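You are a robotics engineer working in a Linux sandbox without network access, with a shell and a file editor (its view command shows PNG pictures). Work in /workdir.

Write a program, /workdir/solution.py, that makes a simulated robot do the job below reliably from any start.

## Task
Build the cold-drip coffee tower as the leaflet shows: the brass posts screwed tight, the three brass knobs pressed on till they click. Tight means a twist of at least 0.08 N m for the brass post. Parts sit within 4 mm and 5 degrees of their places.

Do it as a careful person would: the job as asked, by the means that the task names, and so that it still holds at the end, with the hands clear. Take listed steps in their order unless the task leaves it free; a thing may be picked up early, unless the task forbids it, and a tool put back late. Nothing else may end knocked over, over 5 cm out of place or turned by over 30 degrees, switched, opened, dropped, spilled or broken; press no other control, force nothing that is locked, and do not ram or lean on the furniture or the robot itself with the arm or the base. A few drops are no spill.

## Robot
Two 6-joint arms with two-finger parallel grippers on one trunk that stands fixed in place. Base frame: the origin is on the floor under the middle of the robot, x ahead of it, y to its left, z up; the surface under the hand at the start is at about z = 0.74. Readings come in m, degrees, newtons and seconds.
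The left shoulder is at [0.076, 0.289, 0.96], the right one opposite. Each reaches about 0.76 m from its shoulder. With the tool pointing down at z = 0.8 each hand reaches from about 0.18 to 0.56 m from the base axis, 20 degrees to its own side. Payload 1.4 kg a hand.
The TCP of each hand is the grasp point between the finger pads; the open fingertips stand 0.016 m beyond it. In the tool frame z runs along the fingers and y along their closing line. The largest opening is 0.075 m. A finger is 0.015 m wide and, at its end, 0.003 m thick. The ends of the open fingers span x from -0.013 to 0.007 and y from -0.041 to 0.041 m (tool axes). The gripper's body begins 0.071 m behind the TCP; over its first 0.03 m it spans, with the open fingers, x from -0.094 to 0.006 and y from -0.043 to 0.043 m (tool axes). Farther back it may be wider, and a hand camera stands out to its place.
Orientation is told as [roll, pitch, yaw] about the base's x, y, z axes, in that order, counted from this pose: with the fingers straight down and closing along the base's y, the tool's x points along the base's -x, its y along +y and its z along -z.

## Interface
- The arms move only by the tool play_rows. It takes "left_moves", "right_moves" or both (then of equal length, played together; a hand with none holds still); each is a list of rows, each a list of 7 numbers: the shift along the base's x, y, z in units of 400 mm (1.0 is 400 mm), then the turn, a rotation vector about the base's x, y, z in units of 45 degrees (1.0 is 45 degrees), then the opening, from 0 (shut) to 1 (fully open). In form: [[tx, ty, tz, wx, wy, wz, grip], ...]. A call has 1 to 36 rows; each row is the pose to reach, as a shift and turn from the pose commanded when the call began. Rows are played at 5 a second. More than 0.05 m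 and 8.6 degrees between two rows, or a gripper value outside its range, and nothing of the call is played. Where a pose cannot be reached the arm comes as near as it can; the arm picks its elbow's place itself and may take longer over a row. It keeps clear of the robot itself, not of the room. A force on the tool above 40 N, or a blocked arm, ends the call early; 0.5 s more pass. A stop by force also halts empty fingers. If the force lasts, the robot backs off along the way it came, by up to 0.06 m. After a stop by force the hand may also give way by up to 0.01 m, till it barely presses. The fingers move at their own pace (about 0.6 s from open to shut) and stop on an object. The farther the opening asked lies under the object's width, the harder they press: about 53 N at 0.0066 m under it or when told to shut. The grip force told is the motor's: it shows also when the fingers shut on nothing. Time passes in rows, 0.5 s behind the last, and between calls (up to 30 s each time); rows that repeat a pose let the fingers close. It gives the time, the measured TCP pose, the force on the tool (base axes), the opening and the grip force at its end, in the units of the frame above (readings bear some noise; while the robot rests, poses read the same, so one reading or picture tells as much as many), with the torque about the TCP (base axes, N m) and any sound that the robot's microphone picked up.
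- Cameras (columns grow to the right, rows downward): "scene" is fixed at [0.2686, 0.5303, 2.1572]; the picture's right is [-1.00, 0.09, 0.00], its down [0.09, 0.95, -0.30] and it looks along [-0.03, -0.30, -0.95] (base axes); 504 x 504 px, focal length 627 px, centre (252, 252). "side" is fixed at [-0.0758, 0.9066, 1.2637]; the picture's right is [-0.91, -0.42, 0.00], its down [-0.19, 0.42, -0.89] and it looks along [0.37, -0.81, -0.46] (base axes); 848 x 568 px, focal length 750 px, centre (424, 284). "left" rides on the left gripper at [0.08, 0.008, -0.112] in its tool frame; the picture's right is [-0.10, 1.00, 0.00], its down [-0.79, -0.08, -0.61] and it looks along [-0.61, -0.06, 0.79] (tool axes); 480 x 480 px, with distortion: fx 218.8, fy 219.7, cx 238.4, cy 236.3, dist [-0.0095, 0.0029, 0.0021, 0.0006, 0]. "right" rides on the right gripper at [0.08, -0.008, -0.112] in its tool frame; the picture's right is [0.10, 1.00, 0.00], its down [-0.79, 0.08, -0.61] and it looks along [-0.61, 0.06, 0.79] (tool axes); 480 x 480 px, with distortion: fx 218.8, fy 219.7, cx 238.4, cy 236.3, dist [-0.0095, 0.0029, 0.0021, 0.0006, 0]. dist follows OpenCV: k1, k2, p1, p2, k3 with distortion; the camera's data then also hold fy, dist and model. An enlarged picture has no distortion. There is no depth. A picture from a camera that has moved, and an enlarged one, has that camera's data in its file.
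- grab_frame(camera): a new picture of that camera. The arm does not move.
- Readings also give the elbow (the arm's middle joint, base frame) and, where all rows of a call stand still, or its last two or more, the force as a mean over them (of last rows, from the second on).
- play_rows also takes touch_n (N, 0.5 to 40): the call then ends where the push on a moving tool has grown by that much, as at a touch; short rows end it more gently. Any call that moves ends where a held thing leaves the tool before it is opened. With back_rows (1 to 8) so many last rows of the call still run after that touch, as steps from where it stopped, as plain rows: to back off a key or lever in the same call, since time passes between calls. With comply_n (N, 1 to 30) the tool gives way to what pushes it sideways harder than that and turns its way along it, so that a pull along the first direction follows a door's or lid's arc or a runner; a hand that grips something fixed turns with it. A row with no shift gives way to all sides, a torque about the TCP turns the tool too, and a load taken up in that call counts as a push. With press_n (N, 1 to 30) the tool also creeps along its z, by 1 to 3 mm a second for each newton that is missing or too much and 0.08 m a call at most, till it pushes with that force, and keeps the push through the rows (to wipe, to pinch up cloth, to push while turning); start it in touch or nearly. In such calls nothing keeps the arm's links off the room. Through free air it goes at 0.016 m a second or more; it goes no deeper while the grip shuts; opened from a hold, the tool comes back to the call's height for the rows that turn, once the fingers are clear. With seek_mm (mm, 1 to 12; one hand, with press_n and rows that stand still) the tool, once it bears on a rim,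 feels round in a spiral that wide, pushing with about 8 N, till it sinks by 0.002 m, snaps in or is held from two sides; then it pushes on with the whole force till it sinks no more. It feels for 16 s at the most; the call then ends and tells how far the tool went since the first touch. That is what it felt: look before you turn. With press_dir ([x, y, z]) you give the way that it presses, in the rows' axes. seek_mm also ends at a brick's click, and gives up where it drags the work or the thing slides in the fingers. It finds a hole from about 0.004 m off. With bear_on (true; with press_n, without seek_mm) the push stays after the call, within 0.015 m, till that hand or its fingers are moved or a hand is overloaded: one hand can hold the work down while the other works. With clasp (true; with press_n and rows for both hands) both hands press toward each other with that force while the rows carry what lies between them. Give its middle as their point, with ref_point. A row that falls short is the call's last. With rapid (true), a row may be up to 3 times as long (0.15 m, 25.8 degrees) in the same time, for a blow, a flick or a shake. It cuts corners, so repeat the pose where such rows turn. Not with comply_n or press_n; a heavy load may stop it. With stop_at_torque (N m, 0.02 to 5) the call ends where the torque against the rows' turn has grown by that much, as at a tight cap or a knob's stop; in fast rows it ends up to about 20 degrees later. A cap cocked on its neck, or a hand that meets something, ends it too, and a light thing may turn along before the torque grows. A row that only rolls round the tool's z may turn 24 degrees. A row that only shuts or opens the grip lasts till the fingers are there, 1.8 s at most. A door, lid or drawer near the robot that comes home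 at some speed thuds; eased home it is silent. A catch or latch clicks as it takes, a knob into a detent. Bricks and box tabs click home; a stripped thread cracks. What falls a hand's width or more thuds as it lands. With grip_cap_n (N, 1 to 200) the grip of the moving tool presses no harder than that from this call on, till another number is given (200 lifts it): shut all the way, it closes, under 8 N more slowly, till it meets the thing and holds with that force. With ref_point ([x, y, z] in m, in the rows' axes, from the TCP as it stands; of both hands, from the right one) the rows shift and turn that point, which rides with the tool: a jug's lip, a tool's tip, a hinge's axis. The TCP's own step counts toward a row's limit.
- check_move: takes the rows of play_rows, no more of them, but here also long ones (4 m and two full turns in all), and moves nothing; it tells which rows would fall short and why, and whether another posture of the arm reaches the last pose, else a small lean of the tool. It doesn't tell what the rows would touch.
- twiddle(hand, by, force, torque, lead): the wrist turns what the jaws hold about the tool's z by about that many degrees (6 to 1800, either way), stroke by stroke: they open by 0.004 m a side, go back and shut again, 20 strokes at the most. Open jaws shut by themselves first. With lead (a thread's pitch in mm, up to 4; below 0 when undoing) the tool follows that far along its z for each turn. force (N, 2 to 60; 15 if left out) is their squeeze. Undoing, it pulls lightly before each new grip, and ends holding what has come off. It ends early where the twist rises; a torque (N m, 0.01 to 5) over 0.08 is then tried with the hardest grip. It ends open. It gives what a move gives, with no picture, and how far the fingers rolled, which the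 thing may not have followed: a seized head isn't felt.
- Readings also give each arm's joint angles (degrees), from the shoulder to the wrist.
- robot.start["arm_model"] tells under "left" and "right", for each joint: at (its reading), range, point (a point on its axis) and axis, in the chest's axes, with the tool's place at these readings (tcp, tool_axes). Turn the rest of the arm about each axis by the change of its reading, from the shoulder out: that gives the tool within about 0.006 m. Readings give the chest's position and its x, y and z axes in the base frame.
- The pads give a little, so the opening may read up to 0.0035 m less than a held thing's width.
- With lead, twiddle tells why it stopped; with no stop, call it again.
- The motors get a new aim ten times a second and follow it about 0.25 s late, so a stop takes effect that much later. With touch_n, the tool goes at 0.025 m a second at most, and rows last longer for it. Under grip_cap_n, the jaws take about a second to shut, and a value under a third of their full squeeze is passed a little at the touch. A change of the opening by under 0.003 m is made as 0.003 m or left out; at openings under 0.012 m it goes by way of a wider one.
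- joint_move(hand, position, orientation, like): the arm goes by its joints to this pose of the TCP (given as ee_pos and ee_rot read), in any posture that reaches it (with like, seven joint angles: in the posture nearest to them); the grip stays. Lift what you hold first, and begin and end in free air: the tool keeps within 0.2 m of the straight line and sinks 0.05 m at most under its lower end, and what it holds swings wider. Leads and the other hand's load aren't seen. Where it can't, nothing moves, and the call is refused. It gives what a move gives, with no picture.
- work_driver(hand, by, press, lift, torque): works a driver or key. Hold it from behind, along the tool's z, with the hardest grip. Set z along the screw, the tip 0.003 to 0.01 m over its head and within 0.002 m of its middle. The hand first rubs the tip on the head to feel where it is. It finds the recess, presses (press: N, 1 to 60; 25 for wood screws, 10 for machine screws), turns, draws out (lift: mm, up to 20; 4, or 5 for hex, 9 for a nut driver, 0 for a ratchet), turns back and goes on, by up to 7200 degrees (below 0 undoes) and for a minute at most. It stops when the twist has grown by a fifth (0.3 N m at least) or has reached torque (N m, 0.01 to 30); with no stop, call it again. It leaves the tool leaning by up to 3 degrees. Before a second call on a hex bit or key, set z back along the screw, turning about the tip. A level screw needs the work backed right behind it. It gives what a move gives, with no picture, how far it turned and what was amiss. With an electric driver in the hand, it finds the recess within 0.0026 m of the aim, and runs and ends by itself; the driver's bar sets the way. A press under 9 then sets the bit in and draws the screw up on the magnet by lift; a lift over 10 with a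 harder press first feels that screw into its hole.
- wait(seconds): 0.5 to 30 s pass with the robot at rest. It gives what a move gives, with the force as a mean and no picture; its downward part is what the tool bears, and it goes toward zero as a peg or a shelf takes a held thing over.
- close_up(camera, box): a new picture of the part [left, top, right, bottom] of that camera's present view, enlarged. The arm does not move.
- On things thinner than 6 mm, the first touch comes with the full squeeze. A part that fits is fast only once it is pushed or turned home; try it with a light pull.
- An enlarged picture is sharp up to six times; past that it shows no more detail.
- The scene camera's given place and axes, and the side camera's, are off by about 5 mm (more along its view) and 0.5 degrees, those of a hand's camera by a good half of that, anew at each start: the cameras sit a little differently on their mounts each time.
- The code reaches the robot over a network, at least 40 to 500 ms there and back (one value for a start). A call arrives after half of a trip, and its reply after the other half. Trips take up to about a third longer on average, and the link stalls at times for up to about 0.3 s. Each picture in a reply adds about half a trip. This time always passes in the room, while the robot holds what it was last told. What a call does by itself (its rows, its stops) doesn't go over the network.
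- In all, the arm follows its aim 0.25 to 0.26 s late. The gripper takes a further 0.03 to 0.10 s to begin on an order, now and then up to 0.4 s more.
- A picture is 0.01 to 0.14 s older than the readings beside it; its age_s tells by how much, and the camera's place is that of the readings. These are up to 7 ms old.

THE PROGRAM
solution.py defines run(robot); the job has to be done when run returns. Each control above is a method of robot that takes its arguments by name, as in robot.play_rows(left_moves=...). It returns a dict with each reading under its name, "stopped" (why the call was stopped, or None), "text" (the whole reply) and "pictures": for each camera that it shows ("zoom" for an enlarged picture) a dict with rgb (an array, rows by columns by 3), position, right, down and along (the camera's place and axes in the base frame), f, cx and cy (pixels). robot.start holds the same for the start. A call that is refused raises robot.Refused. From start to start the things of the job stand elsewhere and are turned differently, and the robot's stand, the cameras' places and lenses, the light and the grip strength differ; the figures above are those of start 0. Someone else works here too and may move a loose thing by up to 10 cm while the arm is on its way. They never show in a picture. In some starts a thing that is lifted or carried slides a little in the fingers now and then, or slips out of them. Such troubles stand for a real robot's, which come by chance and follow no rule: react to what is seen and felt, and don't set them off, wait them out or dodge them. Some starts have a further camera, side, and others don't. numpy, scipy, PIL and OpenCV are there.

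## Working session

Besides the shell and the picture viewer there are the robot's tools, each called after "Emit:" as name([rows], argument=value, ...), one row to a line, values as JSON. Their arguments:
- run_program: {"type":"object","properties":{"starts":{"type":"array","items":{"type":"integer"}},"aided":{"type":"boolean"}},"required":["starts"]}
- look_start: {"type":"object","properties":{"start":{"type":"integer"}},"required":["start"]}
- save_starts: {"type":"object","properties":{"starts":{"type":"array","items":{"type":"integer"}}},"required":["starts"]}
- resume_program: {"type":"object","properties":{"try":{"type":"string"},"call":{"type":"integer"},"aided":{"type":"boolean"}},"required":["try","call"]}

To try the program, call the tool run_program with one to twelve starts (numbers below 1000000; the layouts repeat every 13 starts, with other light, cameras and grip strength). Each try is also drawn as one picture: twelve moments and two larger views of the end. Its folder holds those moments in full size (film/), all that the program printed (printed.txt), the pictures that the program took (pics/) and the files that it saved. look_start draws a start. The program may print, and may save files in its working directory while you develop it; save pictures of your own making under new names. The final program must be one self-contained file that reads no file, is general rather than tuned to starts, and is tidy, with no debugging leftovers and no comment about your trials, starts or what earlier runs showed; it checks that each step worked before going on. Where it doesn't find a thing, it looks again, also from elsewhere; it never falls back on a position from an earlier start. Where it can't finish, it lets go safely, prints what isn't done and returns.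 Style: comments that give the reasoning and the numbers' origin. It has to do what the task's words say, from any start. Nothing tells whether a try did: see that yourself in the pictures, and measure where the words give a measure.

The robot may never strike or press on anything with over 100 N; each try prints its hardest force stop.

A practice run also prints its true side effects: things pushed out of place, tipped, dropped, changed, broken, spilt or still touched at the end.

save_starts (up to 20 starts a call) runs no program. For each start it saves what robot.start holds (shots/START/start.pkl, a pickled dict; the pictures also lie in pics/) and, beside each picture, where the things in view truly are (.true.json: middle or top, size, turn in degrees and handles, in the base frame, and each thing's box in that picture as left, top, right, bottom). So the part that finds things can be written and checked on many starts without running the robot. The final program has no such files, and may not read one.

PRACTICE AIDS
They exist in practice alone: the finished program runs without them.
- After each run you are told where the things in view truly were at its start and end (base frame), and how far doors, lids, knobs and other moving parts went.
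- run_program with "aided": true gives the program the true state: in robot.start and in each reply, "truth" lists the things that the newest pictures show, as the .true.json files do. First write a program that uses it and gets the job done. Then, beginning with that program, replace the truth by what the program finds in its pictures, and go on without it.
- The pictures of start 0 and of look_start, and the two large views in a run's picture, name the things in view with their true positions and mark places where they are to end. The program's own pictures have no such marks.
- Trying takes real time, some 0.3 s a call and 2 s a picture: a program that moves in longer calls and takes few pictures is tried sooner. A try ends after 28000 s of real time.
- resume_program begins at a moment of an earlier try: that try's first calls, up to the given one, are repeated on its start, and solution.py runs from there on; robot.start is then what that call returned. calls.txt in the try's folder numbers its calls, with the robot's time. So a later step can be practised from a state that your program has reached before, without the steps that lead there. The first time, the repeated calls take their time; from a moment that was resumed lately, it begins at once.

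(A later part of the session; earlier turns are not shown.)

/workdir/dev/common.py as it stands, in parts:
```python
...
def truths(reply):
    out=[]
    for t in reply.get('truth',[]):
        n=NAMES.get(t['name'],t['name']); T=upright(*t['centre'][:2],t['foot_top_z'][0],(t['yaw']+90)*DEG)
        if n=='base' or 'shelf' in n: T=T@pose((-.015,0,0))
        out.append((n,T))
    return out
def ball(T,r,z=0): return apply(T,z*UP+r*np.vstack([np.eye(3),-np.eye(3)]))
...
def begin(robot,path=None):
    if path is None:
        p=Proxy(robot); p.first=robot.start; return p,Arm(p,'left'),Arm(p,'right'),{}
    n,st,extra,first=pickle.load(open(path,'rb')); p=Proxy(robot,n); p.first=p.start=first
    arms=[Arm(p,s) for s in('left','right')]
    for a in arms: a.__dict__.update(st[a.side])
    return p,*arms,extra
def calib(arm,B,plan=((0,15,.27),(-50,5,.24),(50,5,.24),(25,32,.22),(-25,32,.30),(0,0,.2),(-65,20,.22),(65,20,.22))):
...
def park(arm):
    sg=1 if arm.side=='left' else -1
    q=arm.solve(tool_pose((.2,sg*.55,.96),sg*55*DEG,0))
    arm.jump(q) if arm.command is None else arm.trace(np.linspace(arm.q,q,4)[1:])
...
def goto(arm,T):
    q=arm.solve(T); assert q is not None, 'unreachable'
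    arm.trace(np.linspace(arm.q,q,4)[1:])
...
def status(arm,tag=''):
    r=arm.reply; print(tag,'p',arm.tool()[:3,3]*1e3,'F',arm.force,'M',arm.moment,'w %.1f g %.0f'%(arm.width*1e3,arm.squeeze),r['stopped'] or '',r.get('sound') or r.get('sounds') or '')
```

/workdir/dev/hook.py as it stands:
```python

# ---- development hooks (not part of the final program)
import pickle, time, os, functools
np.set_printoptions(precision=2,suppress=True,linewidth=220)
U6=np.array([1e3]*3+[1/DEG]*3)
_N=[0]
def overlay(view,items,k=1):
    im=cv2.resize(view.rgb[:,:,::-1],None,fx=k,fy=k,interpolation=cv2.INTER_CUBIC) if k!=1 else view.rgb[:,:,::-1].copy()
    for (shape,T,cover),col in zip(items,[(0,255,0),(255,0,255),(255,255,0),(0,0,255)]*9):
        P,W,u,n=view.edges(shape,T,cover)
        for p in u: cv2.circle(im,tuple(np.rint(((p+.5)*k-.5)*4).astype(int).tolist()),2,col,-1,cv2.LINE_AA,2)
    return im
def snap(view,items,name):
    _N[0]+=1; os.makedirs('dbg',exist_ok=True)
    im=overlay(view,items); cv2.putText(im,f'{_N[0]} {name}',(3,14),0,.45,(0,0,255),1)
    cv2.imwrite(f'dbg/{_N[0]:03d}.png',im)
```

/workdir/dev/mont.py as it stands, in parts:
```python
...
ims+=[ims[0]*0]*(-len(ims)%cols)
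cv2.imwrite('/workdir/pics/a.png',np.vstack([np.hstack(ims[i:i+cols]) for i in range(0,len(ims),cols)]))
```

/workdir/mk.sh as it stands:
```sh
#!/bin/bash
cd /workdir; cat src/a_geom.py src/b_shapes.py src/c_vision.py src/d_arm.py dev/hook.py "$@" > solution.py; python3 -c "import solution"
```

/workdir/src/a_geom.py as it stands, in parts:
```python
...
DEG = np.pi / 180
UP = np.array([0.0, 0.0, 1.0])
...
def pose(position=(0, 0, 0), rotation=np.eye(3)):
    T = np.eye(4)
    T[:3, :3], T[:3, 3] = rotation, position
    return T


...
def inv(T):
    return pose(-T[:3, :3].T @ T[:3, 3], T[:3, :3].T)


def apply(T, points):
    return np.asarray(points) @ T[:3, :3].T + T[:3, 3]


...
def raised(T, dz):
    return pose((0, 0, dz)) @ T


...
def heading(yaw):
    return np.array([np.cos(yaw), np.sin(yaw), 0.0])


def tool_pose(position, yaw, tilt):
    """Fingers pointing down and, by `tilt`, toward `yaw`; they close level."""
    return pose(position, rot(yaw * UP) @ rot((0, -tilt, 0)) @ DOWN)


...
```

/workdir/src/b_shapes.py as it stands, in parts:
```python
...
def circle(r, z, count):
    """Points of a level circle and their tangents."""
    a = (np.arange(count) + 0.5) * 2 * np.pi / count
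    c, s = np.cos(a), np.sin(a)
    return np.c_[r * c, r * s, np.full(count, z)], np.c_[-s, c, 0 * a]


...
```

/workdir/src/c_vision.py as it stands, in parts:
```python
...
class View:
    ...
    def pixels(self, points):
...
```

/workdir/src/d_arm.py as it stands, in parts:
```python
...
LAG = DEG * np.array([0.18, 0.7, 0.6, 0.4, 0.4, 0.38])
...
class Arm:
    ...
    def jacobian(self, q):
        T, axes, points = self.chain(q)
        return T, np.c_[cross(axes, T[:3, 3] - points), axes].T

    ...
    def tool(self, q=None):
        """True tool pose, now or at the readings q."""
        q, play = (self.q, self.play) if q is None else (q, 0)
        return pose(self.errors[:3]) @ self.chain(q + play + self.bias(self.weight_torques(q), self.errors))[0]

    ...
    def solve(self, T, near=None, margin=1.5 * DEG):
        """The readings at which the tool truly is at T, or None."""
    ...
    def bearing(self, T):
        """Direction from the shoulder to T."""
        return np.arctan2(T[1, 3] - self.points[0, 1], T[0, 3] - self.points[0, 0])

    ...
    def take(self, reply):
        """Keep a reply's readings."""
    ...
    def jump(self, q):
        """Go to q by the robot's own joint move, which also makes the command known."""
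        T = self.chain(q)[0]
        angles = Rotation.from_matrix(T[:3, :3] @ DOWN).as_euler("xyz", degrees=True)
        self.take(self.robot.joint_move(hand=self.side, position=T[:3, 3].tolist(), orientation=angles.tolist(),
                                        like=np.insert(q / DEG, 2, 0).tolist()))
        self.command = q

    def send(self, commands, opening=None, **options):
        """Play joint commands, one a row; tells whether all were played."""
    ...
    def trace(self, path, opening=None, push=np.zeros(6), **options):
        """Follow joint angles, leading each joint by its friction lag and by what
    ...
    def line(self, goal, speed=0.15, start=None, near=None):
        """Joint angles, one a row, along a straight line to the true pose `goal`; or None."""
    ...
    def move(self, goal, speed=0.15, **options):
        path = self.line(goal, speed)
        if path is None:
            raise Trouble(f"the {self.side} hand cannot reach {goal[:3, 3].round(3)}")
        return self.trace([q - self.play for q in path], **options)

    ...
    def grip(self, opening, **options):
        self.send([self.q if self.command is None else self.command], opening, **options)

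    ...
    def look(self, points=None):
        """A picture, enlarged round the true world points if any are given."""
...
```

```bash
cd /workdir
cat > dev/exp5.py <<'E'
def run(robot):
    robot,L,R,_=begin(robot); th=truths(robot.start); B=dict(th)['base']
    park(L);park(R); out={'th':th,'stations':[],'fric':[],'press':[]}
    rng=np.random.default_rng(1)
    for arm in (L,R):
        calib(arm,B); out[arm.side]=arm.errors.copy()
        mine=[T for n,T in th if (arm is L)==('post' in n or 'shelf' in n)]
        c=np.mean([T[:3,3] for T in mine]+[B[:3,3]]*3,0)
        for dy,tilt,z in ((0,8,.93),(40 if arm is R else -40,20,.91)):
            for back in np.arange(0,.2,.02):
                y=arm.bearing(pose(c)); G=tool_pose(np.r_[c[:2],z]-back*heading(y)+.03*heading(y+dy*DEG),y+dy*DEG,tilt*DEG)
                if arm.solve(G,margin=3*DEG) is not None: break
            goto(arm,G); robot.wait(seconds=.5); items=[]
            for n,T in th:
                C=arm.tool()@arm.mount; p=apply(inv(C),T[:3,3]+.02*UP); u=arm.lens.pixels(p)
                if p[2]<.05 or abs(u-240).max()>195: continue
                v=arm.look(ball(T,.09 if 'shelf' in n or n=='base' else .07 if 'post' in n else .02 if n=='knob' else .05,.05 if 'post' in n else .01 if n in('knob','screen','lid','base') or 'shelf' in n else .03))
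                items.append((n,T,v.rgb,v.focal,v.centre,v.pose))
            out['stations'].append((arm.side,arm.mount,arm.width,arm.q,items))
        if arm is R:
            G=tool_pose((.36,-.15,.92),20*DEG,15*DEG); goto(arm,G); q0=arm.command.copy()
            for k in range(90):
                step=rng.choice([-1,1],6)*rng.choice([.15,.3,.5,.8,1.2,2],6)*DEG
                step=np.where(abs(arm.command+step-q0)>2.2*DEG,-step,step); rows=int(rng.choice([1,1,3]))
                c0,qa=arm.command.copy(),arm.q.copy(); arm.send(np.linspace(c0,c0+step,rows+1)[1:])
                out['fric'].append((rows,c0,qa,arm.command.copy(),arm.q.copy(),arm.force,arm.moment))
        arm.move(raised(arm.tool(),.03)); park(arm)
    # press on the base's top with shut fingers
    arm=R
    for tilt in (25,):
        G=tool_pose(B[:3,3]+(.018+.018)*UP,arm.bearing(B),tilt*DEG)
        goto(arm,raised(G,.12)); arm.grip(0); arm.move(raised(G,.005))
        for f in (0,2,4,6,9,12,16,20,25,20,12,6,0):
            q=arm.solve(raised(G,-.002)); arm.trace([q]*3,push=np.array([0,0,-f,0,0,0.]))
            if arm.command is None: break
            out['press'].append((f,arm.command.copy(),arm.q.copy(),arm.force,arm.moment,arm.jacobian(arm.q)[1])); status(arm,f'press {f}')
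        arm.move(raised(G,.12))
    pickle.dump(out,open('exp5.pkl','wb'))
E
./mk.sh dev/common.py dev/exp5.py
```

```text
(no output)
```

Emit:
run_program(starts=[4,6,15], aided=true)

```text
start 4: the program ran to its end; ended at 200 s after 194 calls; force stops 0; side effects: none; picture: runs/010_start4/film.png
truly, at the start (base frame, m): tower base middle [0.41, -0.037, 0.754], turned 9.0 degrees; black post middle [0.385, 0.211, 0.799], turned -113.0 degrees; black post middle [0.365, 0.163, 0.799], turned -113.0 degrees; black post middle [0.345, 0.115, 0.799], turned -113.0 degrees; dark shelf middle [0.605, 0.134, 0.745], turned -74.0 degrees; pale shelf middle [0.598, 0.325, 0.745], turned 95.0 degrees; glass carafe middle [0.579, -0.439, 0.774], turned 22.0 degrees; grounds cup middle [0.484, -0.19, 0.764], turned -79.0 degrees; drip screen middle [0.612, -0.166, 0.75], turned 146.0 degrees; blue water tank middle [0.544, -0.289, 0.779], turned -135.0 degrees; tank lid middle [0.425, -0.291, 0.755], turned -19.0 degrees; brass post middle [0.437, 0.189, 0.81], turned -113.0 degrees; brass knob middle [0.586, -0.027, 0.75], turned 61.0 degrees; brass post middle [0.417, 0.141, 0.81], turned -113.0 degrees; brass knob middle [0.452, -0.436, 0.75], turned 18.0 degrees; brass post middle [0.397, 0.093, 0.81], turned -113.0 degrees
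truly, at the end (base frame, m): tower base middle [0.41, -0.037, 0.754], turned 9.0 degrees; black post middle [0.385, 0.211, 0.799], turned -113.0 degrees; black post middle [0.365, 0.163, 0.799], turned -113.0 degrees; black post middle [0.345, 0.115, 0.799], turned -113.0 degrees; dark shelf middle [0.605, 0.134, 0.745], turned -74.0 degrees; pale shelf middle [0.598, 0.325, 0.745], turned 95.0 degrees; glass carafe middle [0.579, -0.439, 0.774], turned 22.0 degrees; grounds cup middle [0.484, -0.19, 0.764], turned -79.0 degrees; drip screen middle [0.612, -0.166, 0.75], turned 146.0 degrees; blue water tank middle [0.544, -0.289, 0.779], turned -135.0 degrees; tank lid middle [0.425, -0.291, 0.755], turned -19.0 degrees; brass post middle [0.437, 0.189, 0.81], turned -113.0 degrees; brass knob middle [0.586, -0.027, 0.75], turned 61.0 degrees; brass post middle [0.417, 0.141, 0.81], turned -113.0 degrees; brass knob middle [0.452, -0.436, 0.75], turned 18.0 degrees; brass post middle [0.397, 0.093, 0.81], turned -113.0 degrees
left [2.79 1.62 1.08 2.91 1.88 1.08 1.67 1.57] [-21.56   6.12  -2.88] [ 0.03 -0.5  -1.18 -4.57 -1.27 -0.29] [ 2.95  1.28  4.18 -0.09 -0.08 -0.03] [-0.21 -0.3 ]
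right [1.7  1.54 2.38 1.78 1.51 1.63 2.25 0.82] [ 8.47  5.8  -2.34] [-0.06 -1.21  0.58  2.1   2.7   3.73] [ 1.88  1.11 -0.45 -0.11  0.05 -0.  ] [-0.28 -0.02]
press 0 p [410.27 -51.75 775.21] F [-2.3  -1.44  4.93] M [-0.01  0.01  0.02] w 0.0 g 35  
press 2 p [410.32 -51.81 775.05] F [-5.41 -2.89  5.04] M [ 0.04 -0.05 -0.01] w 0.0 g 36  
press 4 p [409.79 -52.19 774.38] F [-1.01  0.07  9.92] M [-0.01  0.01 -0.05] w 0.0 g 36  
press 6 p [409.66 -52.27 774.04] F [-0.14  0.32 10.91] M [-0.09  0.13 -0.04] w 0.0 g 35  
press 9 p [409.44 -52.42 773.76] F [-1.72 -1.06 11.89] M [-0.05  0.07 -0.03] w 0.0 g 36  
press 12 p [409.03 -52.72 772.95] F [-3.16 -1.13 14.54] M [-0.02  0.01 -0.05] w 0.0 g 36  
press 16 p [407.68 -53.68 772.59] F [ 1.57  2.49 15.25] M [-0.18  0.06 -0.06] w 0.0 g 35  
press 20 p [407.19 -54.02 771.44] F [-2.37 -1.52 21.46] M [-0.03  0.04  0.01] w 0.0 g 36  
press 25 p [404.48 -55.67 769.2 ] F [ 1.38  2.44 22.29] M [-0.07  0.05 -0.03] w 0.0 g 36  
press 20 p [407.14 -53.88 772.13] F [ 0.    1.44 16.88] M [-0.02  0.01 -0.08] w 0.0 g 35  
press 12 p [409.03 -52.54 773.59] F [ 2.26  2.09 11.34] M [-0.09  0.12 -0.03] w 0.0 g 36  
press 6 p [409.87 -52.02 774.21] F [-4.05 -2.91  8.76] M [0.02 0.   0.  ] w 0.0 g 35  
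press 0 p [410.48 -51.61 775.32] F [0.93 0.41 5.6 ] M [-0.07  0.15 -0.01] w 0.0 g 35

start 6: the program ran to its end; ended at 208 s after 192 calls; force stops 0; side effects: none; picture: runs/010_start6/film.png
truly, at the start (base frame, m): tower base middle [0.375, -0.078, 0.754], turned 131.0 degrees; black post middle [0.267, 0.24, 0.799], turned -89.0 degrees; black post middle [0.268, 0.188, 0.799], turned -89.0 degrees; black post middle [0.27, 0.136, 0.799], turned -89.0 degrees; dark shelf middle [0.429, 0.194, 0.745], turned -84.0 degrees; pale shelf middle [0.479, 0.362, 0.745], turned 4.0 degrees; glass carafe middle [0.553, -0.186, 0.774], turned -82.0 degrees; grounds cup middle [0.519, -0.29, 0.764], turned 40.0 degrees; drip screen middle [0.526, -0.008, 0.75], turned -154.0 degrees; blue water tank middle [0.457, -0.414, 0.779], turned -23.0 degrees; tank lid middle [0.325, -0.329, 0.755], turned -68.0 degrees; brass post middle [0.323, 0.241, 0.81], turned -89.0 degrees; brass knob middle [0.403, 0.071, 0.75], turned -85.0 degrees; brass post middle [0.324, 0.189, 0.81], turned -89.0 degrees; brass knob middle [0.435, -0.305, 0.75], turned -13.0 degrees; brass post middle [0.326, 0.137, 0.81], turned -89.0 degrees
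truly, at the end (base frame, m): tower base middle [0.375, -0.078, 0.754], turned 131.0 degrees; black post middle [0.267, 0.24, 0.799], turned -89.0 degrees; black post middle [0.268, 0.188, 0.799], turned -89.0 degrees; black post middle [0.27, 0.136, 0.799], turned -89.0 degrees; dark shelf middle [0.429, 0.194, 0.745], turned -84.0 degrees; pale shelf middle [0.479, 0.362, 0.745], turned 4.0 degrees; glass carafe middle [0.553, -0.186, 0.774], turned -82.0 degrees; grounds cup middle [0.519, -0.29, 0.764], turned 40.0 degrees; drip screen middle [0.526, -0.008, 0.75], turned -154.0 degrees; blue water tank middle [0.457, -0.414, 0.779], turned -23.0 degrees; tank lid middle [0.325, -0.329, 0.755], turned -68.0 degrees; brass post middle [0.323, 0.241, 0.81], turned -89.0 degrees; brass knob middle [0.403, 0.071, 0.75], turned -85.0 degrees; brass post middle [0.324, 0.189, 0.81], turned -89.0 degrees; brass knob middle [0.435, -0.305, 0.75], turned -13.0 degrees; brass post middle [0.326, 0.137, 0.81], turned -89.0 degrees
left [2.85 1.7  0.69 2.2  1.35 0.54 1.37 1.31] [-4.44 -1.31 -0.77] [ 0.02 -0.89  0.14 -1.2   0.49 -1.98] [ 2.49 -1.28 -1.2  -0.19 -0.12  0.02] [-0.23 -0.01]
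right [2.32 1.34 1.82 1.62 1.84 1.99 2.37 1.22] [0.43 3.62 2.24] [-0.17 -0.81  0.67 -0.45  1.51  2.16] [ 2.56 -0.55  2.07 -0.01 -0.03 -0.07] [-0.23 -0.03]
press 0 p [383.97 -67.93 775.95] F [-2.62 -1.57  4.92] M [-0.06  0.05 -0.08] w 0.0 g 37  
press 2 p [383.72 -68.1  775.77] F [-0.09  0.35  6.38] M [-0.04  0.08  0.07] w 0.0 g 37  
press 4 p [383.65 -68.22 775.35] F [-0.48 -0.06  9.05] M [-0.08  0.07 -0.05] w 0.0 g 37  
press 6 p [383.37 -68.34 775.16] F [-0.24  0.59 11.21] M [-0.12  0.06  0.06] w 0.0 g 37  
press 9 p [383.15 -68.64 774.67] F [-1.48 -0.01 13.24] M [-0.07  0.03 -0.05] w 0.0 g 37  
press 12 p [382.93 -68.93 774.29] F [-0.58 -0.51 17.05] M [-0.03  0.04 -0.01] w 0.0 g 37  
press 16 p [382.53 -69.22 773.92] F [-2.47 -1.17 18.4 ] M [-0.02  0.    0.  ] w 0.0 g 36  
press 20 p [379.55 -71.32 771.62] F [-0.91  0.21 23.28] M [-0.03  0.01 -0.05] w 0.0 g 36  
press 25 p [377.83 -72.62 768.64] F [-2.12 -0.82 25.58] M [ 0.06 -0.08  0.02] w 0.0 g 37  
press 20 p [379.99 -71.01 772.63] F [ 0.78  2.23 19.62] M [-0.03  0.01 -0.06] w 0.0 g 37  
press 12 p [383.1  -69.13 774.4 ] F [-4.22 -1.64 15.24] M [ 0.   -0.04 -0.05] w 0.0 g 36  
press 6 p [383.59 -68.88 775.22] F [-1.25  0.11 11.1 ] M [-0.04 -0.01 -0.05] w 0.0 g 37  
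press 0 p [384.43 -68.4  776.06] F [0.1  0.83 6.5 ] M [-0.05  0.09 -0.07] w 0.0 g 37

start 15: the program ran to its end; ended at 214 s after 188 calls; force stops 0; side effects: none; picture: runs/010_start15/film.png
truly, at the start (base frame, m): tower base middle [0.434, -0.037, 0.754], turned 67.0 degrees; black post middle [0.346, 0.254, 0.799], turned -115.0 degrees; black post middle [0.324, 0.207, 0.799], turned -115.0 degrees; black post middle [0.302, 0.16, 0.799], turned -115.0 degrees; dark shelf middle [0.549, 0.176, 0.745], turned 171.0 degrees; pale shelf middle [0.534, 0.347, 0.745], turned 148.0 degrees; glass carafe middle [0.34, -0.352, 0.774], turned 107.0 degrees; grounds cup middle [0.477, -0.201, 0.764], turned -159.0 degrees; drip screen middle [0.344, -0.197, 0.75], turned 87.0 degrees; blue water tank middle [0.574, -0.249, 0.779], turned -180.0 degrees; tank lid middle [0.512, -0.378, 0.755], turned 84.0 degrees; brass post middle [0.397, 0.23, 0.81], turned -115.0 degrees; brass knob middle [0.582, -0.065, 0.75], turned -3.0 degrees; brass post middle [0.375, 0.183, 0.81], turned -115.0 degrees; brass knob middle [0.294, -0.086, 0.75], turned 71.0 degrees; brass post middle [0.352, 0.136, 0.81], turned -115.0 degrees
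truly, at the end (base frame, m): tower base middle [0.434, -0.037, 0.754], turned 67.0 degrees; black post middle [0.346, 0.254, 0.799], turned -115.0 degrees; black post middle [0.324, 0.207, 0.799], turned -115.0 degrees; black post middle [0.302, 0.16, 0.799], turned -115.0 degrees; dark shelf middle [0.549, 0.176, 0.745], turned 171.0 degrees; pale shelf middle [0.534, 0.347, 0.745], turned 148.0 degrees; glass carafe middle [0.34, -0.352, 0.774], turned 107.0 degrees; grounds cup middle [0.477, -0.201, 0.764], turned -159.0 degrees; drip screen middle [0.344, -0.197, 0.75], turned 87.0 degrees; blue water tank middle [0.574, -0.249, 0.779], turned -180.0 degrees; tank lid middle [0.512, -0.378, 0.755], turned 84.0 degrees; brass post middle [0.397, 0.23, 0.81], turned -115.0 degrees; brass knob middle [0.582, -0.065, 0.75], turned -3.0 degrees; brass post middle [0.375, 0.183, 0.81], turned -115.0 degrees; brass knob middle [0.294, -0.086, 0.75], turned 71.0 degrees; brass post middle [0.352, 0.136, 0.81], turned -115.0 degrees
left [2.43 1.33 0.58 2.38 1.28 7.29 0.77 1.58] [20.26  4.09 -6.13] [ 0.15 -0.76 -0.28  4.3  -0.69 -0.73] [-0.64 -1.7  -1.52 -0.01 -0.35 -0.17] [-0.16  0.23]
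right [1.94 1.6  1.95 1.74 2.19 0.91 1.76 1.18] [-5.59  2.5  -2.08] [-0.53 -1.2   0.21 -1.35 -0.12  0.9 ] [ 2.04 -0.96  3.9   0.15 -0.04 -0.03] [-0.2 -0.1]
press 0 p [446.9  -42.37 774.74] F [-5.46 -3.13  1.48] M [-0.05  0.07  0.01] w 0.0 g 43  
press 2 p [446.78 -42.35 774.31] F [-4.7  -2.8   3.38] M [ 0.06 -0.01  0.02] w 0.0 g 42  
press 4 p [446.65 -42.9  773.92] F [-0.08  0.66  7.95] M [-0.04  0.08 -0.02] w 0.0 g 43  
press 6 p [446.36 -42.89 773.63] F [-0.8  -0.51 10.09] M [ 0.02 -0.04  0.03] w 0.0 g 42  
press 9 p [445.74 -42.74 773.2 ] F [ 0.73  0.8  11.93] M [-0.03  0.01 -0.02] w 0.0 g 42  
press 12 p [445.68 -43.04 773.23] F [ 2.08  2.06 11.01] M [-0.02 -0.01 -0.03] w 0.0 g 42  
press 16 p [445.18 -43.27 772.2 ] F [-2.95 -1.93 17.07] M [ 0.05 -0.05  0.05] w 0.0 g 42  
press 20 p [443.77 -44.31 771.65] F [ 1.13  1.49 17.94] M [-0.03 -0.09  0.05] w 0.0 g 42  
press 25 p [441.35 -45.88 768.1 ] F [-3.37 -1.47 25.37] M [ 0.1  -0.16  0.04] w 0.0 g 42  
press 20 p [444.02 -44.25 771.9 ] F [ 0.86  1.76 18.74] M [ 0.02 -0.11 -0.02] w 0.0 g 42  
press 12 p [446.03 -43.01 773.37] F [-2.09 -0.31  9.34] M [ 0.02 -0.1  -0.02] w 0.0 g 42  
press 6 p [446.36 -42.7  773.5 ] F [-4.7  -2.79  7.56] M [ 0.14 -0.04 -0.04] w 0.0 g 43  
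press 0 p [448.67 -41.97 774.93] F [2.86 1.88 0.41] M [ 0.06 -0.03 -0.02] w 0.0 g 43
```

```bash
cd /workdir && cat > dev/an13.py <<'E'
exec(open('/workdir/dev/lib.py').read())
import matplotlib; matplotlib.use('Agg'); import matplotlib.pyplot as plt
fig,ax=plt.subplots(2,3,figsize=(18,11)); ax=ax.ravel()
for s,col in ((4,'r'),(6,'g'),(15,'b')):
    d=pickle.load(open(f'/workdir/runs/010_start{s}/exp5.pkl','rb'))
    rows=np.array([f[0] for f in d['fric']]); c0,qa,c1,qb=[np.array([f[k] for f in d['fric']])/DEG for k in (1,2,3,4)]
    for j in range(6):
        for r,m in ((1,'o'),(3,'+')):
            ax[j].plot((c1-qa)[rows==r,j],(c1-qb)[rows==r,j],m,color=col,ms=4)
        ax[j].grid(True); ax[j].set_title(f'J{j+1}: x=cmd-q_before, y=cmd-q_after')
plt.tight_layout(); plt.savefig('/workdir/pics/a.png',dpi=85)
E
python3 dev/an13.py
```

```text
Traceback (most recent call last):
  File "/workdir/dev/an13.py", line 2, in <module>
    import matplotlib; matplotlib.use('Agg'); import matplotlib.pyplot as plt
    ^^^^^^^^^^^^^^^^^
ModuleNotFoundError: No module named 'matplotlib'
```

View /workdir/pics/a.png

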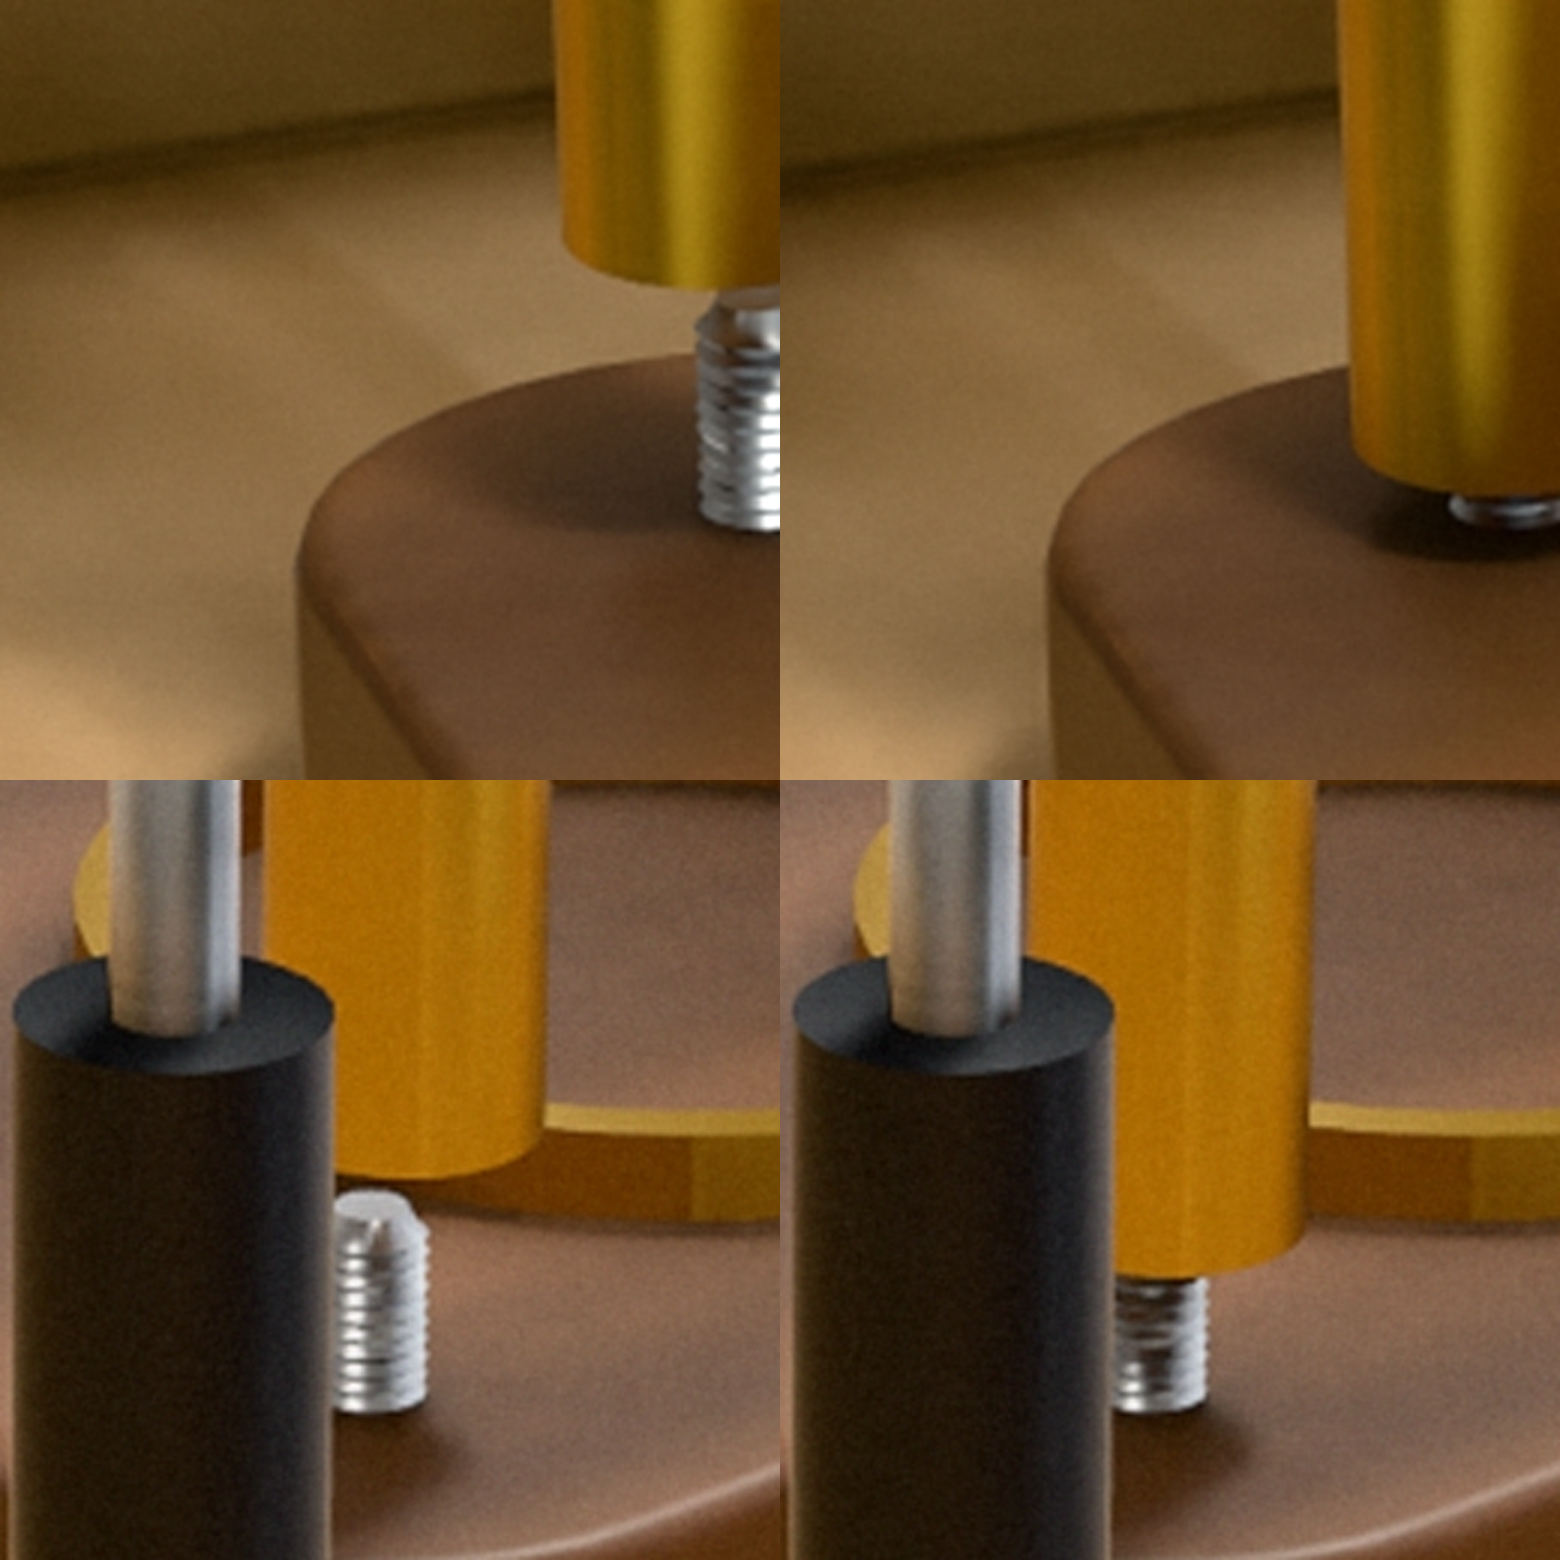

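```bash
cd /workdir && cat > dev/an13.py <<'E'
exec(open('/workdir/dev/lib.py').read())
P=[np.full((400,500,3),255,np.uint8) for _ in range(6)]
def xy(x,y): return int(250+x*80),int(200-y*150)
for j,im in enumerate(P):
    for x in range(-3,4): cv2.line(im,xy(x,-2),xy(x,2),(200,)*3)
    for y in np.arange(-1,1.1,.5): cv2.line(im,xy(-4,y),xy(4,y),(200,)*3)
    cv2.putText(im,f'J{j+1} grid 1 x .5',(5,15),0,.5,0)
for s,col in ((4,(0,0,255)),(6,(0,160,0)),(15,(255,0,0))):
    d=pickle.load(open(f'/workdir/runs/010_start{s}/exp5.pkl','rb'))
    rows=np.array([f[0] for f in d['fric']]); c0,qa,c1,qb=[np.array([f[k] for f in d['fric']])/DEG for k in (1,2,3,4)]
    for j in range(6):
        for r,x,y in zip(rows,(c1-qa)[:,j],(c1-qb)[:,j]): cv2.circle(P[j],xy(x,y),3,col,-1 if r==1 else 1)
cv2.imwrite('/workdir/pics/a.png',np.vstack([np.hstack(P[:3]),np.hstack(P[3:])]))
E
python3 dev/an13.py
```

```text
(no output)
```

View /workdir/pics/a.png

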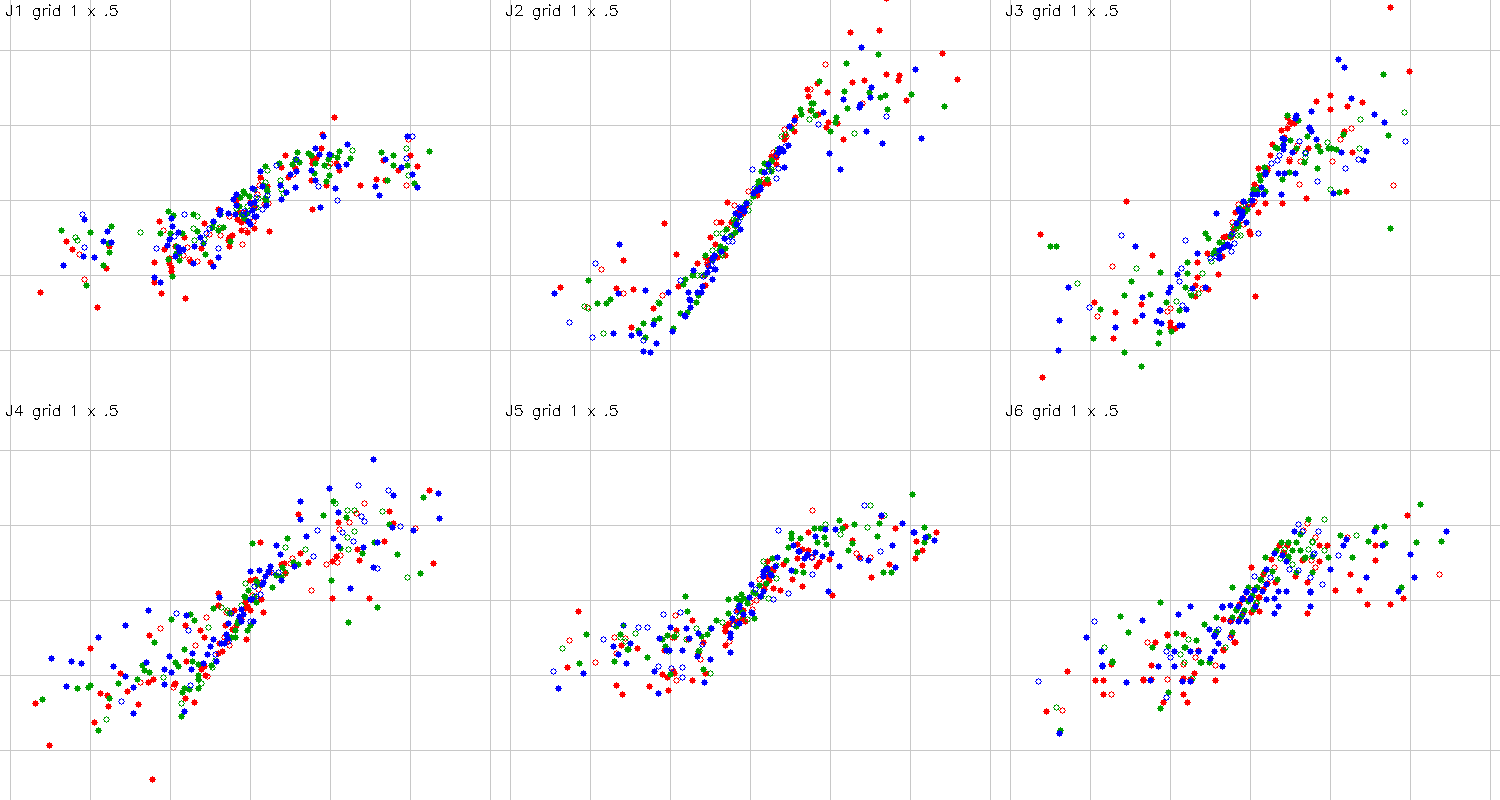

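```bash
cd /workdir && cat > dev/exp6.py <<'E'
def run(robot):
    robot,L,R,_=begin(robot); arm=R; park(L)
    G=tool_pose((.36,-.2,.95),20*DEG,15*DEG); arm.jump(arm.solve(G)); q0=arm.command.copy(); f=open('log.txt','w')
    def show(tag): print(f'{tag:10s}',(arm.command-q0)/DEG,(arm.q-q0)/DEG,'lag',(arm.command-arm.q)/DEG,file=f)
    def wait(): arm.take(robot.wait(seconds=.5)); show('  wait')
    d=np.array([1,1.5,1.5,1.5,1.5,1.5])*DEG
    for k in range(3):
        arm.send([q0+d]); show('A'); wait(); arm.send([q0]); show('B'); wait()
    for k in range(3):
        arm.send([q0+d]*3); show('A3'); arm.send([q0]*3); show('B3')
    for j in (0,1,2,3):
        for k in list(range(1,13)):
            arm.send([q0+np.eye(6)[j]*k*.15*DEG]); show(f'J{j+1} {k}')
        arm.send([q0]*2); show('back')
    rng=np.random.default_rng(0)
    for amp in (1.,1.6):
      for k in range(5):
        c=q0+rng.uniform(-1,1,6)*DEG
        arm.send([c+amp*2*LAG*s for s in (1,-.85,.7,-.55,.4,-.25,.1,0)]); show(f'dither {amp}')
    for k in range(5):
        c=q0+rng.uniform(-1,1,6)*DEG
        arm.send([c+2*LAG*s for s in (1,1,-.85,-.85,.7,.7,-.55,-.55,.4,.4,-.25,-.25,0)]); show(f'dither slow')
    f.close()
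E
./mk.sh dev/common.py dev/exp6.py
```

```text
(no output)
```

Emit:
run_program(starts=[4], aided=true)

```text
start 4: the program ran to its end; ended at 108 s after 87 calls; force stops 0; side effects: none; picture: runs/011_start4/film.png
truly, at the start (base frame, m): tower base middle [0.41, -0.037, 0.754], turned 9.0 degrees; black post middle [0.385, 0.211, 0.799], turned -113.0 degrees; black post middle [0.365, 0.163, 0.799], turned -113.0 degrees; black post middle [0.345, 0.115, 0.799], turned -113.0 degrees; dark shelf middle [0.605, 0.134, 0.745], turned -74.0 degrees; pale shelf middle [0.598, 0.325, 0.745], turned 95.0 degrees; glass carafe middle [0.579, -0.439, 0.774], turned 22.0 degrees; grounds cup middle [0.484, -0.19, 0.764], turned -79.0 degrees; drip screen middle [0.612, -0.166, 0.75], turned 146.0 degrees; blue water tank middle [0.544, -0.289, 0.779], turned -135.0 degrees; tank lid middle [0.425, -0.291, 0.755], turned -19.0 degrees; brass post middle [0.437, 0.189, 0.81], turned -113.0 degrees; brass knob middle [0.586, -0.027, 0.75], turned 61.0 degrees; brass post middle [0.417, 0.141, 0.81], turned -113.0 degrees; brass knob middle [0.452, -0.436, 0.75], turned 18.0 degrees; brass post middle [0.397, 0.093, 0.81], turned -113.0 degrees
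truly, at the end (base frame, m): tower base middle [0.41, -0.037, 0.754], turned 9.0 degrees; black post middle [0.385, 0.211, 0.799], turned -113.0 degrees; black post middle [0.365, 0.163, 0.799], turned -113.0 degrees; black post middle [0.345, 0.115, 0.799], turned -113.0 degrees; dark shelf middle [0.605, 0.134, 0.745], turned -74.0 degrees; pale shelf middle [0.598, 0.325, 0.745], turned 95.0 degrees; glass carafe middle [0.579, -0.439, 0.774], turned 22.0 degrees; grounds cup middle [0.484, -0.19, 0.764], turned -79.0 degrees; drip screen middle [0.612, -0.166, 0.75], turned 146.0 degrees; blue water tank middle [0.544, -0.289, 0.779], turned -135.0 degrees; tank lid middle [0.425, -0.291, 0.755], turned -19.0 degrees; brass post middle [0.437, 0.189, 0.81], turned -113.0 degrees; brass knob middle [0.586, -0.027, 0.75], turned 61.0 degrees; brass post middle [0.417, 0.141, 0.81], turned -113.0 degrees; brass knob middle [0.452, -0.436, 0.75], turned 18.0 degrees; brass post middle [0.397, 0.093, 0.81], turned -113.0 degrees
```

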